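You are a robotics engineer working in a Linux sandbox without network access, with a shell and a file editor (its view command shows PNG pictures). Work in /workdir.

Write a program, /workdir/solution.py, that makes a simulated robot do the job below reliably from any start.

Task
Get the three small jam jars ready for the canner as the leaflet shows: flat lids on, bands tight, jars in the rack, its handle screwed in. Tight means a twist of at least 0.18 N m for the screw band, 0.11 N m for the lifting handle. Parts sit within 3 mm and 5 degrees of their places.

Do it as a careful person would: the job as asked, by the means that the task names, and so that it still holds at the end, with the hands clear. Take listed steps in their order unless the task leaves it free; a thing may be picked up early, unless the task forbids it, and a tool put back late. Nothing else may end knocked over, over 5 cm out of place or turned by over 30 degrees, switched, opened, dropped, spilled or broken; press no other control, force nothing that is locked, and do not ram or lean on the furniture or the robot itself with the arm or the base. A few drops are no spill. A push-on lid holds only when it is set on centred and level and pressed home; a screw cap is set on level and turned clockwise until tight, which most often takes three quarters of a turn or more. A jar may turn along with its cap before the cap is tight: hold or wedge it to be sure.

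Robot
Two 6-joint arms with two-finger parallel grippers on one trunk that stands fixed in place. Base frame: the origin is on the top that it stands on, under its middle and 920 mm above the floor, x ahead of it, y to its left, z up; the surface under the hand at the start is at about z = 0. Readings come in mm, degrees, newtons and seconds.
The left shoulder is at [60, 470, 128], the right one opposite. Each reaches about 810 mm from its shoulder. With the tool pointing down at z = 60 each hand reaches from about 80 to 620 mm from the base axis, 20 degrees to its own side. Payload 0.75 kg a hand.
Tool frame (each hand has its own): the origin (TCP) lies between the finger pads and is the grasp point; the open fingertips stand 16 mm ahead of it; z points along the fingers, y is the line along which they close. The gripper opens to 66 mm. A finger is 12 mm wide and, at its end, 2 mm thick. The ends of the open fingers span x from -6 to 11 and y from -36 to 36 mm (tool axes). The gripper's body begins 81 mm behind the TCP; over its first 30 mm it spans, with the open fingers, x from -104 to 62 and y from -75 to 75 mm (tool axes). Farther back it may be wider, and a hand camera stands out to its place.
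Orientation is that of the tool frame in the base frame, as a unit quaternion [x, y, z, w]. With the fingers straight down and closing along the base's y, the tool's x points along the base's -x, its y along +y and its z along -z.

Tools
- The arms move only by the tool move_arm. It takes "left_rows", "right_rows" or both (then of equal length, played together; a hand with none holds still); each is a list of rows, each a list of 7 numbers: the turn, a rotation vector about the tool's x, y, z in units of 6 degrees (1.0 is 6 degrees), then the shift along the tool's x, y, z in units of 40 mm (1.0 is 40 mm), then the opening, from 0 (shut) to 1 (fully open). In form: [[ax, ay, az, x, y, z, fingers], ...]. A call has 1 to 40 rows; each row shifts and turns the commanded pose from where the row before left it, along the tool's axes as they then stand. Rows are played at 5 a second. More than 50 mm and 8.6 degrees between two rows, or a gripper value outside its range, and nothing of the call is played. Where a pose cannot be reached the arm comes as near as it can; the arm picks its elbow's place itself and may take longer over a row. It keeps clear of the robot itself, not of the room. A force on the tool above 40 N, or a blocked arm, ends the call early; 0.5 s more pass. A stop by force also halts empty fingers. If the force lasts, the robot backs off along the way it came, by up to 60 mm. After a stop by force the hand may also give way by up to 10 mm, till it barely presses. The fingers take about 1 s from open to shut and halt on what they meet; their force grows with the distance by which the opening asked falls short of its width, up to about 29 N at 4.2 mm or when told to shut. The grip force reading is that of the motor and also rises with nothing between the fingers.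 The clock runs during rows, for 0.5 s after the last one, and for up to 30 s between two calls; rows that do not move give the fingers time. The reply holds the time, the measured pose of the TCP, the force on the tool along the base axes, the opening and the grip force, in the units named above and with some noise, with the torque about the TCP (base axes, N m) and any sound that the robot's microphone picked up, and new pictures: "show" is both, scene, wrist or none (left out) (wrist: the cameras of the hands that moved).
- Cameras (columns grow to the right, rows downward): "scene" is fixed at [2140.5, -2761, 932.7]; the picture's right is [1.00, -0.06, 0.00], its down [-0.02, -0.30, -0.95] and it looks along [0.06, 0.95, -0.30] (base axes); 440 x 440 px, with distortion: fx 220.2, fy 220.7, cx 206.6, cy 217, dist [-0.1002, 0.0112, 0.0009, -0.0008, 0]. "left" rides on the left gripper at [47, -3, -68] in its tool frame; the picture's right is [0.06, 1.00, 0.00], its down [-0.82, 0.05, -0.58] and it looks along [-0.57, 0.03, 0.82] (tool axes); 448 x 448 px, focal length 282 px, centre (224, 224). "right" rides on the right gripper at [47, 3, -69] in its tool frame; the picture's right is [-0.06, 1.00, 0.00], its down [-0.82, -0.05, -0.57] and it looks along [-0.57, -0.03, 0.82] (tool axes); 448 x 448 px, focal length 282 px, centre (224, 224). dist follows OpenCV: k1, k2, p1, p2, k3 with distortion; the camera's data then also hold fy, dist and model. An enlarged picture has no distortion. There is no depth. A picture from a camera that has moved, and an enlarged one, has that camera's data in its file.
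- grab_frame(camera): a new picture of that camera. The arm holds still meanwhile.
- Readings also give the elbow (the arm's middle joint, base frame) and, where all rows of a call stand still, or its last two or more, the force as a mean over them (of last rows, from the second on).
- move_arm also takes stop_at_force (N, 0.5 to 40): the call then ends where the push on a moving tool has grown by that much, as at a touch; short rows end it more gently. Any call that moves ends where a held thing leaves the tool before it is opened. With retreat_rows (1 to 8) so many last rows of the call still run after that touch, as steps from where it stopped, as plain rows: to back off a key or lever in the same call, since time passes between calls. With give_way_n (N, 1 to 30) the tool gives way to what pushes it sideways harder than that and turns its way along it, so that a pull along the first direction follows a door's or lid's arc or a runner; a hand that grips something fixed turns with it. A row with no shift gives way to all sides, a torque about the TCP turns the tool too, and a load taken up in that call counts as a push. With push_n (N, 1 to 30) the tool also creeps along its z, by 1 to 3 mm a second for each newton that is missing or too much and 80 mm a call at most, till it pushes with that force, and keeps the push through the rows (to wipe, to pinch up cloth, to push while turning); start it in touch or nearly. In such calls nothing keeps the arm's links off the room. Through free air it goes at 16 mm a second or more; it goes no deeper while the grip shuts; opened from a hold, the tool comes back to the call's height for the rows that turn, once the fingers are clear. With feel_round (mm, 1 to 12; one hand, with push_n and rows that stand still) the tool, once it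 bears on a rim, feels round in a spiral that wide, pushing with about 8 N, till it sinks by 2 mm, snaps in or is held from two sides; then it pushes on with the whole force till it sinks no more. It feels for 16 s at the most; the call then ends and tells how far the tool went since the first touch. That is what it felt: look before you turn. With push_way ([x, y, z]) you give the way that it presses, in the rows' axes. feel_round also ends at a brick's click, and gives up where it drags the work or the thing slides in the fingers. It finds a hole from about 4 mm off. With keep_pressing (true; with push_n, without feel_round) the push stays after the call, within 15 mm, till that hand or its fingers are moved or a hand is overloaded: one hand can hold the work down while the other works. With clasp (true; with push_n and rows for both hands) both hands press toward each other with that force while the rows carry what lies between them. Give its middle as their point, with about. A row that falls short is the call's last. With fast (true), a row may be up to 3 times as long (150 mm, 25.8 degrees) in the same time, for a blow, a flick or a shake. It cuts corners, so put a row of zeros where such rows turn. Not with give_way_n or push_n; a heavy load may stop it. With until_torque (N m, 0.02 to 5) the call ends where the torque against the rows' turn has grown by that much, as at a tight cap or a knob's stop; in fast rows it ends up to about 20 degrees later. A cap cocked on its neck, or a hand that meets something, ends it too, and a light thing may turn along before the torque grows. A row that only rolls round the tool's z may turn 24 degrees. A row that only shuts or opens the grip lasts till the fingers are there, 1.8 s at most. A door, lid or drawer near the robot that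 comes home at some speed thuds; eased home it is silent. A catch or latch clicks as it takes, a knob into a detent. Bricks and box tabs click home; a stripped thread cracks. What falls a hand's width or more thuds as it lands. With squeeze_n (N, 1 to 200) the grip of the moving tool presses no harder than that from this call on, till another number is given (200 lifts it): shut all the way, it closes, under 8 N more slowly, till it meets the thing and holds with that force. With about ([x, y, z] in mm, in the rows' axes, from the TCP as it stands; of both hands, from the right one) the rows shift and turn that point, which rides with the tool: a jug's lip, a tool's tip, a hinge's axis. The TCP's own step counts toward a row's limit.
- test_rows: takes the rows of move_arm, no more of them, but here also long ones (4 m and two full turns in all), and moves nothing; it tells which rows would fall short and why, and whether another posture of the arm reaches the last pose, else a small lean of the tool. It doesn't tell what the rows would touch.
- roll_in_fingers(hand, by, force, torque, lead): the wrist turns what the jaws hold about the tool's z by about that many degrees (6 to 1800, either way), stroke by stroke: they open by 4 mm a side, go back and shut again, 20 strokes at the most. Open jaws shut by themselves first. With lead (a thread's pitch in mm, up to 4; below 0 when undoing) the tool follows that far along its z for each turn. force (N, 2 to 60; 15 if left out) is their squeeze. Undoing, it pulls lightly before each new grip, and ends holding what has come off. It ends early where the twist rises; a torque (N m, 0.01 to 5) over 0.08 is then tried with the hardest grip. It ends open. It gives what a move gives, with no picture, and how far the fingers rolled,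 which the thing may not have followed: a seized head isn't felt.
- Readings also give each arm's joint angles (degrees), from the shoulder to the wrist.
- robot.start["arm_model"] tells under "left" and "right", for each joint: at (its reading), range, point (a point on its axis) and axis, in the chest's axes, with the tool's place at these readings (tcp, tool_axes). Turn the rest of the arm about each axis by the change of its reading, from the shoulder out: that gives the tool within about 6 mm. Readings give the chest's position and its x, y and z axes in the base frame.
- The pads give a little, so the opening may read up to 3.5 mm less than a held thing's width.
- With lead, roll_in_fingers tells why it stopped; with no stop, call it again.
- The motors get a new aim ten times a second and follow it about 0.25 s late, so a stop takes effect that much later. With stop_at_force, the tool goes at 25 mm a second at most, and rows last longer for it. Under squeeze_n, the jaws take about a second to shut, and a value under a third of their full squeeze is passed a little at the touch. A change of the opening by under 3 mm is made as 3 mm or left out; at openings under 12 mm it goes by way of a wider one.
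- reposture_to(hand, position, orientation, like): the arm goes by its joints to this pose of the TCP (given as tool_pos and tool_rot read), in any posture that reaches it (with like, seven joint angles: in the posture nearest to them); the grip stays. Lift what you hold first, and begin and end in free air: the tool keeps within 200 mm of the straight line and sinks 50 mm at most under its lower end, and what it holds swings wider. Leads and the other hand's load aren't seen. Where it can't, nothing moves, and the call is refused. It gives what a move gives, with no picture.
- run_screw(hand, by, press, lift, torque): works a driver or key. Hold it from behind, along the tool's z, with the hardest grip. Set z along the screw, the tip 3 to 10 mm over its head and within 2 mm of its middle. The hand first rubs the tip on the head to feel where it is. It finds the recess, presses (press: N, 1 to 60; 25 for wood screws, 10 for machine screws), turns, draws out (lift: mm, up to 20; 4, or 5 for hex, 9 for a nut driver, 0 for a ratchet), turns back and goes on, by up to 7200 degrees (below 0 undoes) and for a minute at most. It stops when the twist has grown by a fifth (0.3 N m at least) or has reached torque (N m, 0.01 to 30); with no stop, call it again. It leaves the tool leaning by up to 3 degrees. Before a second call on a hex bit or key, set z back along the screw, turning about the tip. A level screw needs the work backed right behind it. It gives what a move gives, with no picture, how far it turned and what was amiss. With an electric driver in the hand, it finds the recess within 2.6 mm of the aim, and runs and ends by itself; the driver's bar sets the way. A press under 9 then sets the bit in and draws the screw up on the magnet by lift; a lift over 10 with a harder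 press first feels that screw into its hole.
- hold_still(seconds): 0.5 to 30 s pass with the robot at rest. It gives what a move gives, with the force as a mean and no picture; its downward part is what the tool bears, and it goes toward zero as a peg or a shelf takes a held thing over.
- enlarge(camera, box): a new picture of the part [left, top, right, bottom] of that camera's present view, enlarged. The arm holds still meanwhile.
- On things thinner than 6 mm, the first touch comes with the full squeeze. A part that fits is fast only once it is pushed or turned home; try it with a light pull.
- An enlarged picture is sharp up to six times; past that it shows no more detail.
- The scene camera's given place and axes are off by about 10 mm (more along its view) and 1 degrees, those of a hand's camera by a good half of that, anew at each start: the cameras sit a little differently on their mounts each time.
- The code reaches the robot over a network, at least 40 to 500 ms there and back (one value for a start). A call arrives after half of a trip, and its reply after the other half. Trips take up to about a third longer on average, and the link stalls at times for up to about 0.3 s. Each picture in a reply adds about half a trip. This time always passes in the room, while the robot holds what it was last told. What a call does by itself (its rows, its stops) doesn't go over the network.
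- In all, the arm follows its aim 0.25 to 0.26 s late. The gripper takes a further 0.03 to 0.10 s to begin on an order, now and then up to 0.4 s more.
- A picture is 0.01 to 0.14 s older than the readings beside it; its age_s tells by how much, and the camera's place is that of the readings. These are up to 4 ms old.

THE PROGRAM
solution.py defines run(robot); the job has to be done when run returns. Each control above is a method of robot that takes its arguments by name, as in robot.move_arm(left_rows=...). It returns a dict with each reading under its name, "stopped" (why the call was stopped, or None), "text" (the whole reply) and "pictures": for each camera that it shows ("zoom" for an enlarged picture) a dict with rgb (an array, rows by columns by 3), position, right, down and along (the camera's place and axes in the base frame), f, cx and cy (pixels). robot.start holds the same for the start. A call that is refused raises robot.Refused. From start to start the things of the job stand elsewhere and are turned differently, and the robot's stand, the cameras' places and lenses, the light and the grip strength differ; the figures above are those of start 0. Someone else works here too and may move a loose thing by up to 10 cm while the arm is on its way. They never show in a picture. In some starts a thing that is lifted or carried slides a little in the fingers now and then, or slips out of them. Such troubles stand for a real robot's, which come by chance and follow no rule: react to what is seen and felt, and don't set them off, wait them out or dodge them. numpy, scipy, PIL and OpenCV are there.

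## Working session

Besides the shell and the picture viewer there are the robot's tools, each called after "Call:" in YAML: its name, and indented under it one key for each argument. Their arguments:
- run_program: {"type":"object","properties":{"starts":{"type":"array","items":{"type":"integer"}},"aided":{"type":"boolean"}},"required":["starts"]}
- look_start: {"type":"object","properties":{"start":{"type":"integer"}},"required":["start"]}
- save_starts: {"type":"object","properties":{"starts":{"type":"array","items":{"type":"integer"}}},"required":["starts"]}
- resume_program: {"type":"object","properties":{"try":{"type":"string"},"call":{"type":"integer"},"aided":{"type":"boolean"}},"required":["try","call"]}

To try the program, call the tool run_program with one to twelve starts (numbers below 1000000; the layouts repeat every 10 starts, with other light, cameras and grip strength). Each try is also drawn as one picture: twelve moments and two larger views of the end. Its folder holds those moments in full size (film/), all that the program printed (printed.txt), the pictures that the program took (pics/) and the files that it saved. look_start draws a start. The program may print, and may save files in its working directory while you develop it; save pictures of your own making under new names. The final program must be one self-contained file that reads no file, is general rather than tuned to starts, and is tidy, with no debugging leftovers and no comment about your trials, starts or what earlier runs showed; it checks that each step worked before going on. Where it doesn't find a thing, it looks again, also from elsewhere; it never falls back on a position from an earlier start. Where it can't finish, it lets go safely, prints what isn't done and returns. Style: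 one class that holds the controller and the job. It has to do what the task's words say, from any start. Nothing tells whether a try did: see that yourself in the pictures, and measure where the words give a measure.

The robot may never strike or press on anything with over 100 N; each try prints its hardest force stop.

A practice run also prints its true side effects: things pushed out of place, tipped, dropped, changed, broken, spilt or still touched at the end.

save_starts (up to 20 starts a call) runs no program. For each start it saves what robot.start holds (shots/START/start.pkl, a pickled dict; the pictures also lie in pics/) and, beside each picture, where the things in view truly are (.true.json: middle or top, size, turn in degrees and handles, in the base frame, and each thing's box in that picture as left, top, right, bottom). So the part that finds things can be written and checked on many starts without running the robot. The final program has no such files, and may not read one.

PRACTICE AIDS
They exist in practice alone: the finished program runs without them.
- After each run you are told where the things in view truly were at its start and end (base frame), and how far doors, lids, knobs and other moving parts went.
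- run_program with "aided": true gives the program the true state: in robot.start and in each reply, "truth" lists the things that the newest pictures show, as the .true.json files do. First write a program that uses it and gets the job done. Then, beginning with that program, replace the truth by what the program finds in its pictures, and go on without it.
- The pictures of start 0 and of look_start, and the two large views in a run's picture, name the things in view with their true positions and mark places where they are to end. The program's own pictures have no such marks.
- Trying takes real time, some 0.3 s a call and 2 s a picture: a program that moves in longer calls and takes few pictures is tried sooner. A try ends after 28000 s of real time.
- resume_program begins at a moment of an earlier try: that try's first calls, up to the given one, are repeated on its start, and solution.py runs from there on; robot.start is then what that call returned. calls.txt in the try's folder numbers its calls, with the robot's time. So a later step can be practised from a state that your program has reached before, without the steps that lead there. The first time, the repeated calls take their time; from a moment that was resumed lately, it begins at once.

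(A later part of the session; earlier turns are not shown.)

View /workdir/runs/002_start1/pics/000_scene.png

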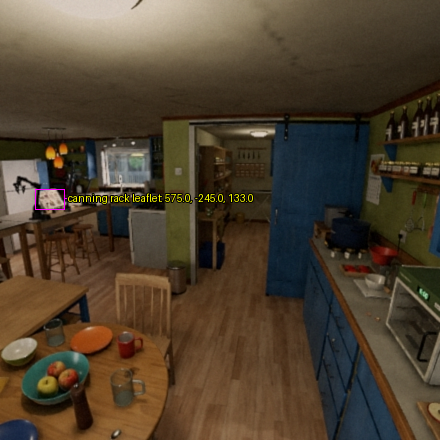

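```bash
cd /workdir; mkdir -p tools v; cat > tools/mont.py <<'E'
import sys, cv2, numpy as np
def mont(files, out, cols=3, size=None):
    ims=[]
    for f in files:
        im=cv2.imread(f) if isinstance(f,str) else f
        if size: im=cv2.resize(im,(size,size),interpolation=cv2.INTER_AREA if size<im.shape[0] else cv2.INTER_CUBIC)
        im=im.copy()
        if isinstance(f,str): cv2.putText(im,'/'.join(f.split('/')[-3:]).replace('pics/','')[-34:],(3,12),0,0.4,(0,255,255),1)
        ims.append(im)
    h=max(i.shape[0] for i in ims); w=max(i.shape[1] for i in ims)
    rows=(len(ims)+cols-1)//cols
    M=np.zeros((rows*h,cols*w,3),np.uint8)
    for k,i in enumerate(ims):
        M[k//cols*h:k//cols*h+i.shape[0],k%cols*w:k%cols*w+i.shape[1]]=i
    cv2.imwrite(out,M)
if __name__=='__main__':
    mont(sys.argv[4:],sys.argv[1],int(sys.argv[2]),int(sys.argv[3]) or None)
E
python3 tools/mont.py v/a.png 3 0 shots/3/pics/000_scene.png shots/{1,3,8,9}/pics/000_right.png shots/7/pics/000_left.png
python3 - <<'E'
import json
for i in range(10):
    print('==',i)
    for t in json.load(open(f'shots/{i}/pics/000_scene.true.json'))['things']:
        print('  ',t['name'][:14].ljust(14),[int(x) for x in t['centre']],int(t['yaw']),t['tilt'])
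E
```

```text
== 0
   canning rack   [157, -18, 17] 93 0
   small jam jar  [327, -220, 38] -46 0
   small jam jar  [20, -191, 38] 45 0
   small jam jar  [158, -287, 48] 97 0
   jam board      [187, -243, 20] 97 0
   band board     [166, 200, 12] 96 0
== 1
   canning rack   [260, -73, 17] -99 0
   flat lid       [171, -235, 26] -90 0
   flat lid       [256, -235, 26] -90 0
   flat lid       [341, -235, 26] -90 0
   screw band     [263, -420, 8] 165 0
   screw band     [348, -311, 18] 59 0
   band board     [256, -285, 12] -90 0
   canning rack l [575, -245, 133] -86 0
== 2
   canning rack   [144, -30, 17] 90 0
   screw band     [207, 302, 8] 92 0
   jam board      [161, -232, 20] 91 0
== 3
   canning rack   [261, -69, 17] -93 0
   small jam jar  [87, 159, 38] 55 0
   flat lid       [197, -278, 26] -88 0
   small jam jar  [244, 280, 42] -140 12
   flat lid       [282, -275, 26] -88 0
   small jam jar  [271, 190, 48] -90 0
   flat lid       [367, -273, 26] -88 0
   screw band     [418, -451, 8] 11 0
   screw band     [184, -356, 18] -96 0
   screw band     [405, -113, 8] 150 0
   lifting handle [271, 90, 75] -90 0
   band board     [284, -325, 12] -88 0
   canning rack l [578, -264, 133] -88 0
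   jam board      [236, 150, 20] -90 0
== 4
   flat lid       [325, -232, 26] -76 0
   screw band     [316, -382, 18] 68 0
   canning rack l [572, -278, 133] -85 0
   band board     [254, -301, 12] -76 0
== 5
   flat lid       [256, -235, 26] -90 0
   flat lid       [341, -235, 26] -90 0
   screw band     [360, -416, 8] 7 0
   screw band     [399, -140, 8] 147 0
   band board     [256, -285, 12] -90 0
   canning rack l [574, -265, 133] -93 0
== 6
   canning rack   [151, -44, 17] 90 0
   small jam jar  [205, -414, 28] 173 90
   small jam jar  [290, -15, 38] -79 0
   band board     [130, 169, 12] 91 0
   jam board      [160, -247, 20] 90 0
== 7
   canning rack   [150, -32, 17] 90 0
   small jam jar  [317, -105, 38] 82 0
   flat lid       [260, 198, 26] 108 0
   small jam jar  [272, -366, 43] -97 13
   flat lid       [179, 171, 26] 108 0
   small jam jar  [153, -276, 48] 89 0
   screw band     [262, 282, 18] 121 0
   jam board      [189, -237, 20] 89 0
   band board     [164, 219, 12] 108 0
== 8
   flat lid       [341, -235, 26] -90 0
   screw band     [382, -421, 8] 113 0
   canning rack l [555, -242, 133] -84 0
   band board     [256, -285, 12] -90 0
== 9
   canning rack   [280, -28, 17] -91 0
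   flat lid       [254, -207, 26] -96 0
   flat lid       [339, -215, 26] -96 0
   screw band     [265, -391, 8] -159 0
   screw band     [397, -316, 8] -19 0
   band board     [250, -257, 12] -96 0
   canning rack l [580, -227, 133] -92 0
   jam board      [216, 198, 20] -100 0
```

View /workdir/v/a.png

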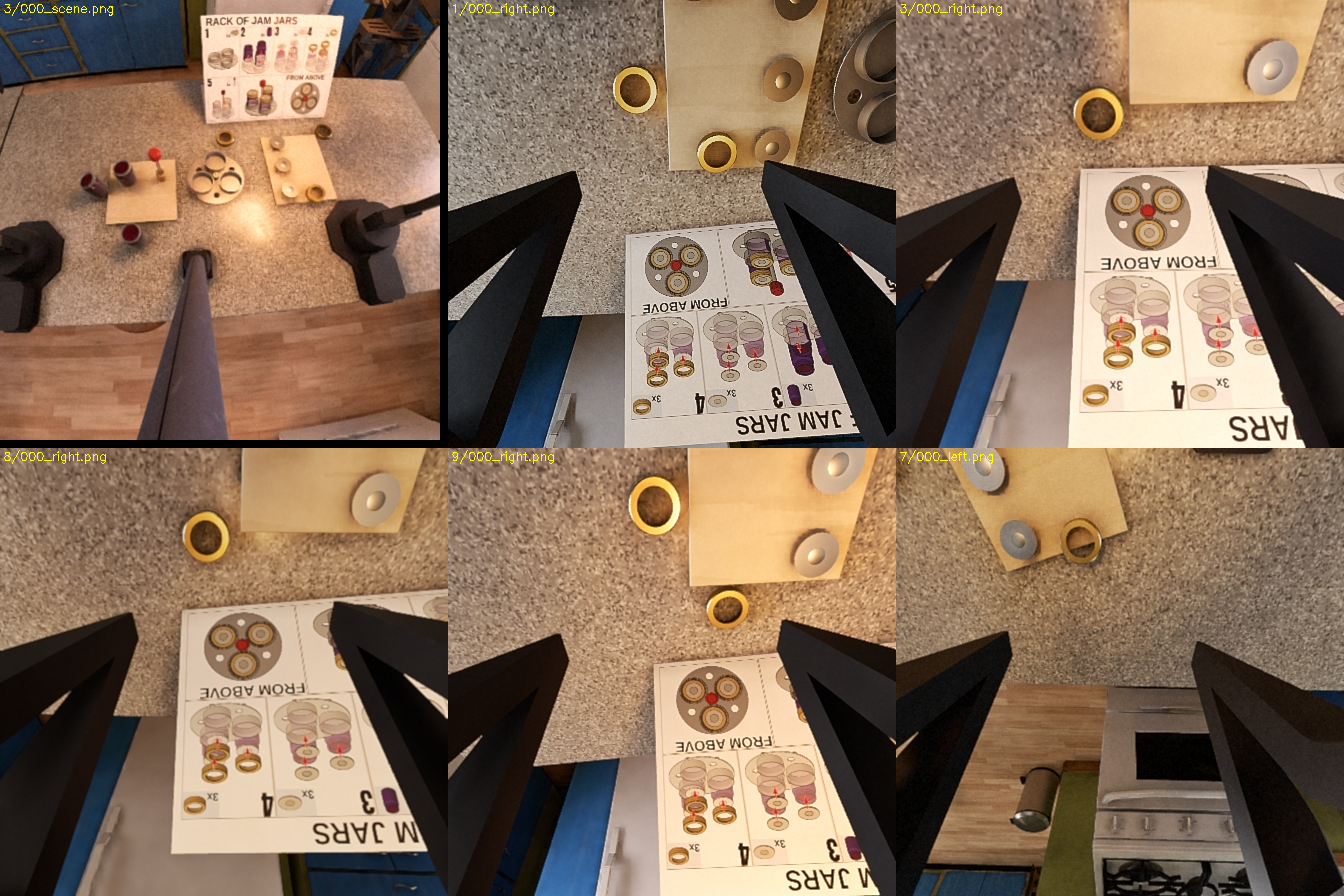

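```bash
cd /workdir; cat > solution.py <<'E'
import numpy as np, cv2
def run(robot):
    print(type(robot), [a for a in dir(robot) if not a.startswith('_')])
    for box in ([195,5,355,130],[195,20,275,80],[265,20,345,80],[195,70,275,130],[265,70,345,130],[180,140,255,215],[70,140,180,250],[255,115,345,210]):
        r=robot.enlarge(camera='scene',box=box)
        print(r['text']); print({k:(v if k!='rgb' else v.shape) for k,v in r['pictures']['zoom'].items()})
    r=robot.move_arm(right_rows=[[0,0,0,0,0,-0.5,1]],show='wrist')
    print(r['text']); print(r.keys()); print(r.get('truth'))
E
```

```text
(no output)
```

Call:
run_program:
  starts: [3]
  aided: true

```text
start 3: the program ran to its end; ended at 3 s after 9 calls; force stops 0; side effects: none; picture: runs/003_start3/film.png
truly, at the start (base frame, mm): canning rack middle [261.0, -69.0, 17.0], turned -93.0 degrees; small jam jar middle [87.0, 159.0, 38.0], turned 55.0 degrees; flat lid middle [197.0, -278.0, 26.0], turned -88.0 degrees; small jam jar middle [244.0, 280.0, 42.0], turned -140.0 degrees; flat lid middle [282.0, -275.0, 26.0], turned -88.0 degrees; small jam jar middle [271.0, 190.0, 48.0], turned -90.0 degrees; flat lid middle [367.0, -273.0, 26.0], turned -88.0 degrees; screw band middle [418.0, -451.0, 8.0], turned 11.0 degrees; screw band middle [184.0, -356.0, 18.0], turned -96.0 degrees; screw band middle [405.0, -113.0, 8.0], turned 150.0 degrees; lifting handle middle [271.0, 90.0, 75.0], turned -90.0 degrees; band board middle [284.0, -325.0, 12.0], turned -88.0 degrees; canning rack leaflet middle [578.0, -264.0, 133.0], turned -88.0 degrees; jam board middle [236.0, 150.0, 20.0], turned -90.0 degrees
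truly, at the end (base frame, mm): canning rack middle [261.0, -69.0, 17.0], turned -93.0 degrees; small jam jar middle [87.0, 159.0, 38.0], turned 55.0 degrees; flat lid middle [197.0, -278.0, 26.0], turned -88.0 degrees; small jam jar middle [244.0, 280.0, 42.0], turned -140.0 degrees; flat lid middle [282.0, -275.0, 26.0], turned -88.0 degrees; small jam jar middle [271.0, 190.0, 48.0], turned -90.0 degrees; flat lid middle [367.0, -273.0, 26.0], turned -88.0 degrees; screw band middle [418.0, -451.0, 8.0], turned 11.0 degrees; screw band middle [184.0, -356.0, 18.0], turned -96.0 degrees; screw band middle [405.0, -113.0, 8.0], turned 150.0 degrees; lifting handle middle [271.0, 90.0, 75.0], turned -90.0 degrees; band board middle [284.0, -325.0, 12.0], turned -88.0 degrees; canning rack leaflet middle [578.0, -264.0, 133.0], turned -88.0 degrees; jam board middle [236.0, 150.0, 20.0], turned -90.0 degrees
[-0.2, -0.2, 127.9]
chest axes: [[1.0, 0.0, 0.0], [0.0, 1.0, 0.0], [0.0, 0.0, 1.0]]
head pan, tilt: [-4.0, 68.8]
dict_keys(['stopped', 'text', 'time_s', 'left_tool_pos', 'left_tool_rot', 'left_ft_force', 'left_moment', 'left_opening', 'left_grip_force', 'left_joint angles', 'left_elbow', 'right_tool_pos', 'right_tool_rot', 'right_ft_force', 'right_moment', 'right_opening', 'right_grip_force', 'right_joint angles', 'right_elbow', "right joints allow a turn about the tool's z of", 'chest position', 'chest axes', 'head pan, tilt', 'truth', 'pictures'])
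[{'name': 'canning rack', 'centre': [261.0, -69.0, 17.0], 'size': [170.0, 170.0, 33.0], 'yaw': -93.0, 'tilt': 0, 'foot_top_z': [0.0, 33.0]}, {'name': 'small jam jar', 'centre': [87.0, 159.0, 38.0], 'size': [56.0, 56.0, 76.0], 'yaw': 55.0, 'tilt': 0, 'foot_top_z': [0.0, 76.0]}, {'name': 'flat lid', 'centre': [197.0, -278.0, 26.0], 'size': [49.0, 49.0, 4.0], 'yaw': -88.0, 'tilt': 0, 'foot_top_z': [24.0, 29.0]}, {'name': 'small jam jar', 'centre': [244.0, 280.0, 42.0], 'size': [56.0, 56.0, 76.0], 'yaw': -140.0, 'tilt': 12, 'foot_top_z': [-3.0, 88.0]}, {'name': 'flat lid', 'centre': [282.0, -275.0, 26.0], 'size': [49.0, 49.0, 4.0], 'yaw': -88.0, 'tilt': 0, 'foot_top_z': [24.0, 29.0]}, {'name': 'small jam jar', 'centre': [271.0, 190.0, 48.0], 'size': [56.0, 56.0, 76.0], 'yaw': -90.0, 'tilt': 0, 'foot_top_z': [10.0, 86.0]}, {'name': 'flat lid', 'centre': [367.0, -273.0, 26.0], 'size': [49.0, 49.0, 4.0], 'yaw': -88.0, 'tilt': 0, 'foot_top_z': [24.0, 29.0]}, {'name': 'screw band', 'centre': [418.0, -451.0, 8.0], 'size': [57.0, 57.0, 15.0], 'yaw': 11.0, 'tilt': 0, 'foot_top_z': [0.0, 15.0]}, {'name': 'screw band', 'centre': [184.0, -356.0, 18.0], 'size': [57.0, 57.0, 15.0], 'yaw': -96.0, 'tilt': 0, 'foot_top_z': [10.0, 25.0]}, {'name': 'screw band', 'centre': [405.0, -113.0, 8.0], 'size': [57.0, 57.0, 15.0], 'yaw': 150.0, 'tilt': 0, 'foot_top_z': [0.0, 15.0]}, {'name': 'lifting handle', 'centre': [271.0, 90.0, 75.0], 'size': [32.0, 32.0, 129.0], 'yaw': -90.0, 'tilt': 0, 'foot_top_z': [10.0, 139.0]}, {'name': 'band board', 'centre': [284.0, -325.0, 12.0], 'size': [190.0, 240.0, 24.0], 'yaw': -88.0, 'tilt': 0, 'foot_top_z': [0.0, 24.0]}, {'name': 'canning rack leaflet', 'centre': [578.0, -264.0, 133.0], 'size': [420.0, 193.0, 265.0], 'yaw': -88.0, 'tilt': 0, 'foot_top_z': [0.0, 265.0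]}, {'name': 'jam board', 'centre': [236.0, 150.0, 20.0], 'size': [200.0, 200.0, 40.0], 'yaw': -90.0, 'tilt': 0, 'foot_top_z': [0.0, 40.0]}]
```

```bash
cd /workdir; ls runs/003_start3 runs/003_start3/pics; head -c 1500 runs/003_start3/printed.txt; echo ....; tail -n 25 runs/003_start3/printed.txt | cut -c1-200; cat runs/003_start3/calls.txt | cut -c1-200
```

```text
runs/003_start3:
calls.txt
film
film.png
pics
printed.txt
solution.py

runs/003_start3/pics:
000_left.json
000_left.png
000_right.json
000_right.png
000_scene.json
000_scene.png
001_zoom.json
001_zoom.png
002_zoom.json
002_zoom.png
003_zoom.json
003_zoom.png
004_zoom.json
004_zoom.png
005_zoom.json
005_zoom.png
006_zoom.json
006_zoom.png
007_zoom.json
007_zoom.png
008_zoom.json
008_zoom.png
009_right.json
009_right.png
<class '__main__.Robot'> ['Refused', 'start']
2.39 times; it has an f, cx and cy of its own
{'position': array([-98.7,  -4.4, 628.2]), 'right': array([-0.0705, -0.9975,  0.    ]), 'down': array([-0.9297,  0.0657, -0.3624]), 'along': array([ 0.3615, -0.0255, -0.932 ]), 'f': 563.6, 'cx': 29.9, 'cy': 617.1, 'age_s': 0.022, 'rgb': (440, 440, 3)}
5.04 times; it has an f, cx and cy of its own
{'position': array([-98.7,  -4.4, 628.2]), 'right': array([-0.0705, -0.9975,  0.    ]), 'down': array([-0.9297,  0.0657, -0.3624]), 'along': array([ 0.3615, -0.0255, -0.932 ]), 'f': 1189.8, 'cx': 62.2, 'cy': 1118.7, 'age_s': 0.039, 'rgb': (440, 440, 3)}
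4.59 times; it has an f, cx and cy of its own
{'position': array([-98.7,  -4.4, 628.2]), 'right': array([-0.0705, -0.9975,  0.    ]), 'down': array([-0.9297,  0.0657, -0.3624]), 'along': array([ 0.3615, -0.0255, -0.932 ]), 'f': 1085.3, 'cx': -280.5, 'cy': 1059.5, 'age_s': 0.016, 'rgb': (440, 440, 3)}
5.23 times; it has an f, cx and cy of its own
{'position': array([-98.7,  -4.4, 628.2]), 'right': array([-0.0705, -0.9975,  0.    ]), 'down': array([-0.9297,  0.0657, -0.3624]), 'along': array([ 0.3615, -0.0256, -0.932 ]), 'f': 1234.9, 'cx': 62.9, 'cy': 854.3, 'age_s': 0.02, 'rgb': (440, 440, 3)}
4.84 times; it has an f, cx and cy of its own
{'position': array([-98.7,  -4.4, 628.2]), 'right': array([-0.0705, -0.9975,  0.    ]), 'down': array([-0.9297,  0.0657, -0.3624]), 'along': array([ 0.3615, -0.0256, -0.932 ]), 'f': 1142.4, 'cx': -288.7, 'cy': ....
4.35 times; it has an f, cx and cy of its own
{'position': array([-98.7,  -4.4, 628.2]), 'right': array([-0.0705, -0.9975,  0.    ]), 'down': array([-0.9297,  0.0657, -0.3624]), 'along': array([ 0.3615, -0.0256, -0.932 ]), 'f': 1028.0, 'cx': -206
time_s: 2.7
left_tool_pos: [396.9, 470.4, 272.4]
left_tool_rot: [0.0, 1.0, -0.001, -0.006]
left_ft_force: [1.5, 0.7, 1.0]
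left_moment: [0.02, 0.11, 0.03]
left_opening: 66.1
left_grip_force: 0.2
left_joint angles: [-0.1, -3.3, 0.0, 85.5, 0.1, 98.6, -0.2]
left_elbow: [102.0, 469.8, 431.2]
right_tool_pos: [379.0, -434.6, 297.5]
right_tool_rot: [0.003, 1.0, -0.002, 0.0]
right_ft_force: [-6.2, -1.4, -5.6]
right_moment: [0.07, -0.21, 0.02]
right_opening: 66.1
right_grip_force: 0.0
right_joint angles: [6.4, -5.9, 0.0, 83.5, -0.2, 102.5, 6.7]
right_elbow: [87.9, -467.1, 432.8]
right joints allow a turn about the tool's z of: [160.0, -180.0]
chest position: [-0.2, -0.2, 127.9]
chest axes: [[1.0, 0.0, 0.0], [0.0, 1.0, 0.0], [0.0, 0.0, 1.0]]
head pan, tilt: [-4.0, 68.8]
dict_keys(['stopped', 'text', 'time_s', 'left_tool_pos', 'left_tool_rot', 'left_ft_force', 'left_moment', 'left_opening', 'left_grip_force', 'left_joint angles', 'left_elbow', 'right_tool_pos', 'right
[{'name': 'canning rack', 'centre': [261.0, -69.0, 17.0], 'size': [170.0, 170.0, 33.0], 'yaw': -93.0, 'tilt': 0, 'foot_top_z': [0.0, 33.0]}, {'name': 'small jam jar', 'centre': [87.0, 159.0, 38.0], 's
1 0.1 s enlarge
2 0.4 s enlarge
3 0.6 s enlarge
4 0.8 s enlarge
5 1.1 s enlarge
6 1.3 s enlarge
7 1.5 s enlarge
8 1.7 s enlarge
9 2.7 s move_arm
```

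```bash
cd /workdir; python3 tools/mont.py v/a.png 4 0 runs/003_start3/pics/00{1,2,3,4,5,6,7,8}_zoom.png
```

```text
(no output)
```

View /workdir/v/a.png

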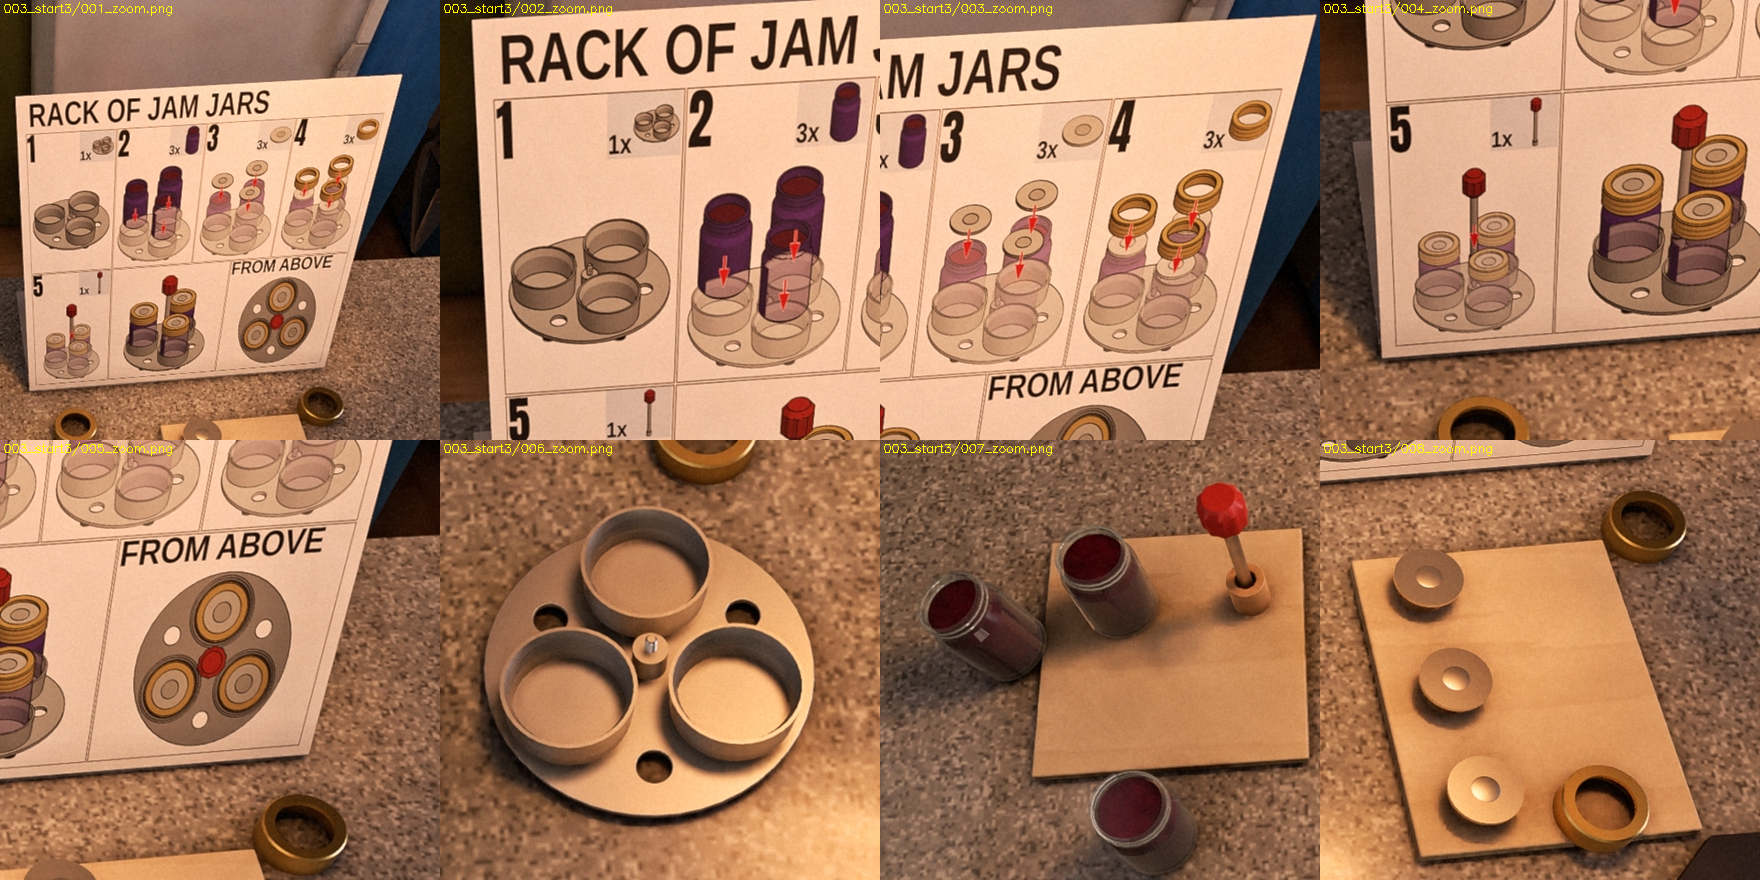

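View /workdir/runs/003_start3/film.png

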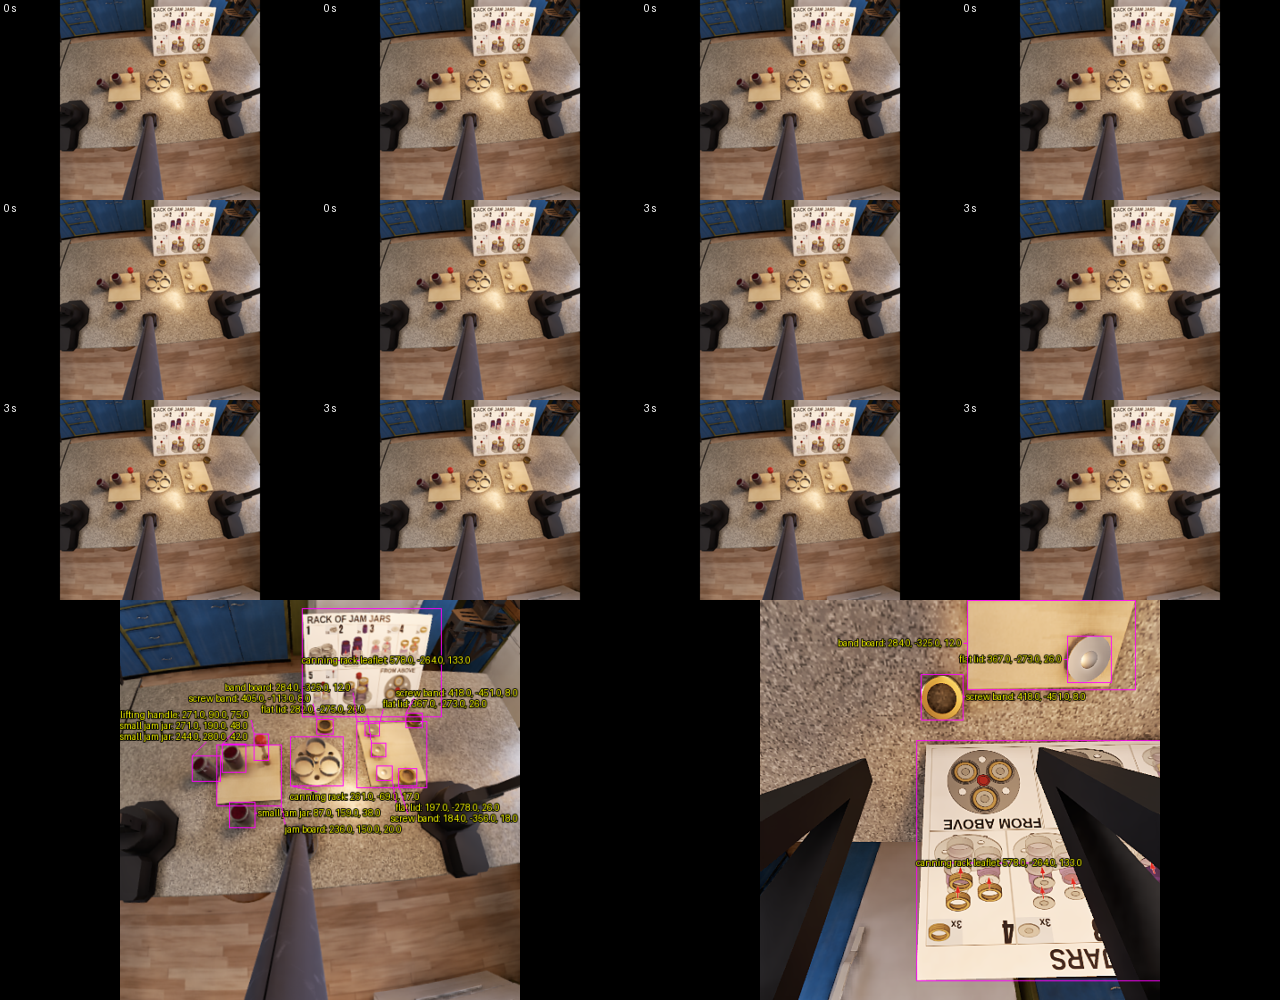

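```bash
cd /workdir; python3 -c "import torch" 2>&1 | tail -1; python3 -c "import sklearn" 2>&1 | tail -1; python3 -c "import matplotlib; print('mpl')" 2>&1 | tail -1; which gcc g++; python3 --version
mkdir -p ex; cat > ex/base.py <<'E'
import numpy as np, cv2, pickle
from scipy.spatial.transform import Rotation as Rot
def rv(v): return Rot.from_rotvec(v).as_matrix()
def logR(R): return Rot.from_matrix(R).as_rotvec()
def pose(R,p):
    T=np.eye(4); T[:3,:3]=R; T[:3,3]=p; return T
D=np.pi/180
def down(yaw=0,lean=0):
    # camera looks toward azimuth yaw; lean>0 points fingers toward that azimuth
    return rv([0,0,yaw*D])@rv([0,-lean*D,0])@np.diag([-1.,1,-1])
J6=[0,1,3,4,5,6]
class Kin:
    def __init__(s,m,chest):
        s.at=np.array(m['at'])[J6]*D; s.rng=np.array(m['range'])[J6]*D
        s.pt=np.array(m['point'])[J6]+chest; ax=np.array(m['axis'])[J6]; s.ax=ax/np.linalg.norm(ax,axis=1)[:,None]
        R=Rot.from_matrix(np.array(m['tool_axes']).T).as_matrix()
        s.T0=pose(R,np.array(m['tcp'])+chest)
    def fk(s,q,jac=False):
        T=np.eye(4); A=[];P=[]
        for i in range(6):
            A.append(T[:3,:3]@s.ax[i]); P.append(T[:3,:3]@s.pt[i]+T[:3,3])
            R=rv(s.ax[i]*(q[i]-s.at[i])); T=T@pose(R,s.pt[i]-R@s.pt[i])
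        T=T@s.T0
        if not jac: return T
        A=np.array(A);P=np.array(P)
        return T,np.vstack([np.cross(A,T[:3,3]-P).T,A.T])
    def ik(s,T,q):
        q=np.array(q,float)
        for _ in range(60):
            F,J=s.fk(q,True); e=np.r_[T[:3,3]-F[:3,3],200*logR(T[:3,:3]@F[:3,:3].T)]
            if np.abs(e).max()<1e-3: break
            J=J.copy();J[3:]*=200
            dq=np.linalg.solve(J.T@J+4*np.eye(6),J.T@e); q+=dq*min(1,0.3/np.abs(dq).max())
            q=np.clip(q,s.rng[:,0],s.rng[:,1])
        return q,np.abs(e).max()
class Ex:
    def __init__(s,robot):
        s.r=robot; s.last=robot.start; s.log=[]; s.n=0
        st=robot.start
        s.kin={h:Kin(st['arm_model'][h],np.array([0,0,128.])) for h in('left','right')} if 'arm_model' in st else None
        s.cmd={h:s.read(h) for h in('left','right')}; s.op={'left':1.,'right':1.}
        s.rec('start',{},st)
    def rec(s,name,args,r,tag=None):
        d={k:v for k,v in r.items() if k!='pictures'}
        d['pics']={k:{a:b for a,b in v.items() if a!='rgb'} for k,v in r.get('pictures',{}).items()}
        d.update(call=name,args=args,n=s.n,cmd={h:T.copy() for h,T in s.cmd.items()},tag=tag); s.n+=1
        s.log.append(d)
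    def save(s): pickle.dump(s.log,open('log.pkl','wb'))
    def call(s,name,tag=None,**a):
        r=getattr(s.r,name)(**a)
        if 'left_tool_pos' in r: s.last=r
        s.rec(name,a,r,tag)
        if r.get('stopped'): print('STOPPED',s.n-1,name,r['stopped'])
        return r
    def read(s,h): return pose(Rot.from_quat(s.last[h+'_tool_rot']).as_matrix(),s.last[h+'_tool_pos'])
    def q(s,h): return np.array(s.last[h+'_joint angles'])[J6]*D
    def rows(s,h,Ts,op=None):
        rows=[];C=s.cmd[h]
        if op is not None: s.op[h]=op
        for T in Ts:
            d=np.linalg.inv(C)@T
            rows.append([*map(float,logR(d[:3,:3])/D/6),*map(float,d[:3,3]/40),float(s.op[h])]); C=T
        s.cmd[h]=C
        return rows
    def line(s,A,B,mm=35,deg=7,n=None):
        w=logR(A[:3,:3].T@B[:3,:3]); d=B[:3,3]-A[:3,3]
        n=n or max(1,int(np.ceil(max(np.linalg.norm(d)/mm,np.linalg.norm(w)/D/deg))))
        return [pose(A[:3,:3]@rv(w*k/n),A[:3,3]+d*k/n) for k in range(1,n+1)]
    def go(s,tg,show='none',op=None,still=0,mm=35,deg=7,tag=None,**kw):
        n=max(len(s.line(s.cmd[h],T,mm,deg)) for h,T in tg.items())
        R={h:s.rows(h,s.line(s.cmd[h],T,n=n)+[T]*still,op) for h,T in tg.items()}
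        n+=still
        for i in range(0,n,40):
            r=s.call('move_arm',tag=tag,show=show if i+40>=n else 'none',**{h+'_rows':R[h][i:i+40] for h in R},**kw)
        return r
E
cat > ex/e1.py <<'E'
def run(robot):
    e=Ex(robot)
    def P(h,r,az,z,lean=0):
        sg=1 if h=='right' else -1
        a=az*sg
        return pose(down(a,lean),[60+r*np.cos(a*D),-470*sg+r*np.sin(a*D),z])
    try:
        for r,az,z,lean in [(230,0,330,-8),(200,35,330,-8),(200,70,330,-8),(200,100,330,-8),(310,90,320,0),(330,60,320,0),(350,35,320,0),(240,50,220,0),(180,60,220,-10)]:
            rr=e.go({h:P(h,r,az,z,lean) for h in('left','right')},show='wrist',still=2)
            for h in('left','right'):
                T=e.read(h);F=e.kin[h].fk(e.q(h));C=e.cmd[h]
                print(h,np.round(T[:3,3]-C[:3,3],1),np.round(logR(T[:3,:3]@C[:3,:3].T)/D,1),'fk',np.round(F[:3,3]-T[:3,3],1),np.round(logR(F[:3,:3]@T[:3,:3].T)/D,2))
    finally: e.save()
E
cat ex/base.py ex/e1.py > solution.py
```

```text
ModuleNotFoundError: No module named 'torch'
ModuleNotFoundError: No module named 'sklearn'
ModuleNotFoundError: No module named 'matplotlib'
Python 3.13.15which: no gcc in (/usr/local/sbin:/usr/local/bin:/usr/sbin:/usr/bin:/sbin:/bin)
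which: no g++ in (/usr/local/sbin:/usr/local/bin:/usr/sbin:/usr/bin:/sbin:/bin)
```

Call:
run_program:
  starts: [0]
  aided: true

```text
start 0: the program ran to its end; ended at 18 s after 9 calls; force stops 0; side effects: none; picture: runs/004_start0/film.png
truly, at the start (base frame, mm): canning rack middle [157.0, -18.0, 17.0], turned 93.0 degrees; small jam jar middle [327.0, -220.0, 38.0], turned -46.0 degrees; small jam jar middle [20.0, -191.0, 38.0], turned 45.0 degrees; small jam jar middle [158.0, -287.0, 48.0], turned 97.0 degrees; jam board middle [187.0, -243.0, 20.0], turned 97.0 degrees; band board middle [166.0, 200.0, 12.0], turned 96.0 degrees
truly, at the end (base frame, mm): canning rack middle [157.0, -18.0, 17.0], turned 93.0 degrees; small jam jar middle [327.0, -220.0, 38.0], turned -46.0 degrees; flat lid middle [256.0, 160.0, 26.0], turned 96.0 degrees; small jam jar middle [20.0, -191.0, 38.0], turned 45.0 degrees; flat lid middle [171.0, 151.0, 26.0], turned 96.0 degrees; small jam jar middle [158.0, -287.0, 48.0], turned 97.0 degrees; flat lid middle [87.0, 142.0, 26.0], turned 96.0 degrees; screw band middle [103.0, 284.0, 18.0], turned 68.0 degrees; screw band middle [197.0, 326.0, 13.0], turned 17.0 degrees; screw band middle [-19.0, 265.0, 8.0], turned 78.0 degrees; lifting handle middle [145.0, -188.0, 75.0], turned 97.0 degrees; jam board middle [187.0, -243.0, 20.0], turned 97.0 degrees; band board middle [166.0, 200.0, 12.0], turned 96.0 degrees; canning rack leaflet middle [-184.0, 146.0, 133.0], turned 91.0 degrees
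left [ 3.4 -0.8 -4.7] [ 0.1  0.9 -0.2] fk [ 0.1 -0.1 -0.2] [-0.    0.    0.02]
right [ 1.5  1.4 -3.7] [0.1 0.8 0.1] fk [-0.1 -0.3  0.4] [-0.04 -0.07 -0.01]
left [ 3.1 -2.4 -0.9] [0.4 0.  0.1] fk [-0.3  0.3  0.5] [ 0.04 -0.04  0.14]
right [1.9 2.5 0. ] [-0.6 -0.1 -0.1] fk [-0.3  0.1 -0.1] [0.04 0.07 0.03]
left [-2.5  3.  -1.3] [ 0.1 -0.5 -0. ] fk [ 0.3 -0.3  0.2] [-0.06  0.01  0.1 ]
right [-2.1 -1.6 -3. ] [-1.  -0.6 -0.4] fk [-0.2 -0.  -0. ] [0.02 0.06 0.  ]
left [-0.4  2.1 -2. ] [ 0.4 -1.   0.2] fk [-0.2  0.2  0.4] [ 0.    0.02 -0.07]
right [-1.8 -0.8 -2.8] [-0.5 -1.  -0.1] fk [ 0.2 -0.3  0.1] [-0.03 -0.04  0.01]
left [-1.2  1.  -3.3] [ 1.  -0.8 -0.5] fk [ 0.1  0.4 -0.2] [0.07 0.04 0.17]
right [-1.6 -1.3 -2.9] [-1.1 -1.   0.5] fk [ 0.1 -0.1 -0.2] [-0.01  0.01 -0.11]
left [-3.6  1.  -3.2] [ 0.5 -0.7 -0.3] fk [ 0.1  0.4 -0. ] [ 0.07 -0.06  0.09]
right [-2.3 -0.3 -1.3] [-0.8 -0.7  0.4] fk [ 0.  -0.   0.1] [ 0.09  0.01 -0.05]
left [-3.2  0.1 -1.3] [ 0.5 -0.4 -0.4] fk [ 0.  -0.2  0. ] [-0.03 -0.11  0.05]
right [-2.6  2.7  0.2] [-0.5 -0.4  0.3] fk [ 0.1  0.1 -0.2] [-0.03 -0.03  0.07]
left [ 0.3  1.4 -2.6] [1.  0.  0.3] fk [ 0.2 -0.   0.4] [-0.07 -0.   -0.07]
right [ 2.1  0.5 -2.9] [-1.2  0.1 -0.2] fk [-0.4  0.2 -0.4] [0.06 0.07 0.08]
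left [ 0.8 -3.  -2.8] [ 0.6 -0.5  0.2] fk [-0.   0.1  0.2] [-0.04 -0.09  0.  ]
right [ 2.5  1.3 -1. ] [-0.6 -0.4  0. ] fk [-0.2 -0.3 -0.2] [ 0.02 -0.09  0.05]
```

```bash
cd /workdir; ls runs/004_start0; python3 tools/mont.py v/a.png 5 330 runs/004_start0/pics/00[1-9]_right.png runs/004_start0/pics/00[1-9]_left.png
```

```text
calls.txt
film
film.png
log.pkl
pics
printed.txt
solution.py
```

View /workdir/v/a.png

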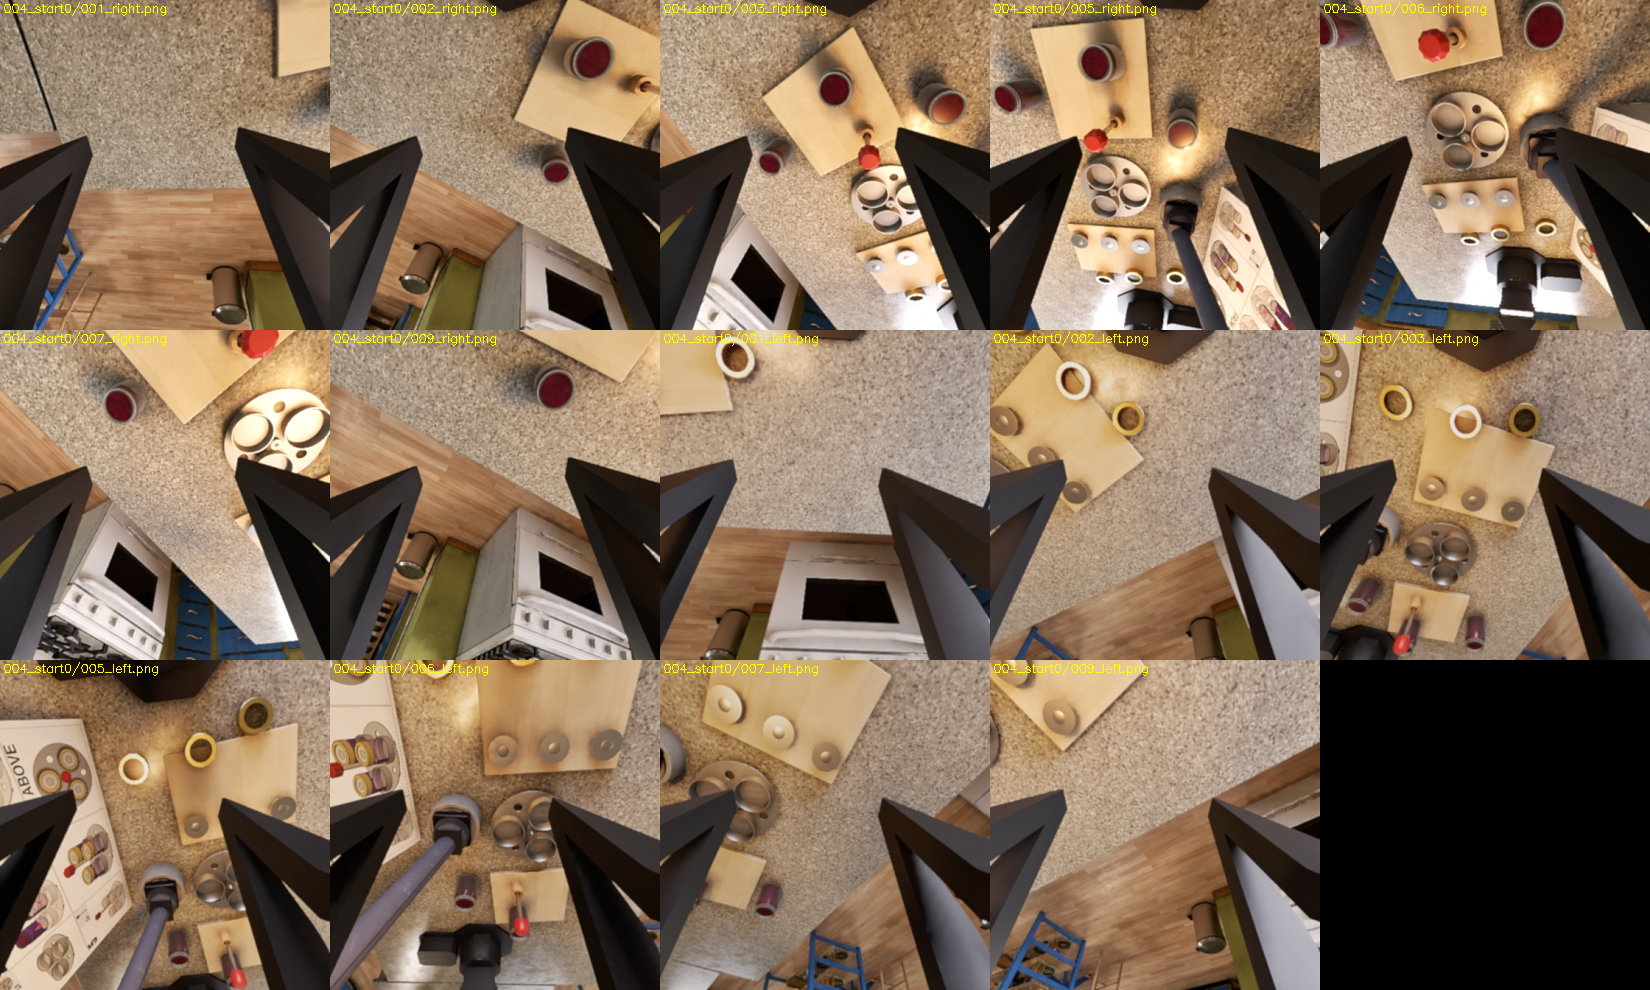

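```bash
cd /workdir; ls runs/004_start0/pics | tr '\n' ' '; df -h . | tail -1
python3 - <<'E'
s=open('ex/base.py').read()
s=s.replace("d['pics']={k:{a:b for a,b in v.items() if a!='rgb'} for k,v in r.get('pictures',{}).items()}",
"d['pics']={k:{a:(b if a!='rgb' else cv2.imencode('.png',np.ascontiguousarray(b[...,::-1]))[1].tobytes()) for a,b in v.items()} for k,v in r.get('pictures',{}).items()}")
open('ex/base.py','w').write(s)
s=open('ex/e1.py').read()
s=s.replace("(240,50,220,0),(180,60,220,-10)]","(260,45,230,0),(230,65,230,-10),(340,75,230,10)]")
s=s[:s.index("            for h in('left','right'):\n                T=")]+"    finally: e.save()\n"
open('ex/e1.py','w').write(s)
E
cat ex/base.py ex/e1.py > solution.py
```

```text
000_left.json 000_left.png 000_right.json 000_right.png 000_scene.json 000_scene.png 001_left.json 001_left.png 001_right.json 001_right.png 002_left.json 002_left.png 002_right.json 002_right.png 003_left.json 003_left.png 003_right.json 003_right.png 005_left.json 005_left.png 005_right.json 005_right.png 006_left.json 006_left.png 006_right.json 006_right.png 007_left.json 007_left.png 007_right.json 007_right.png 009_left.json 009_left.png 009_right.json 009_right.png 010_left.json 010_left.png 010_right.json 010_right.png 011_left.json 011_left.png 011_right.json 011_right.png /dev/vda        252G  1.4G   80G   2% /
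```

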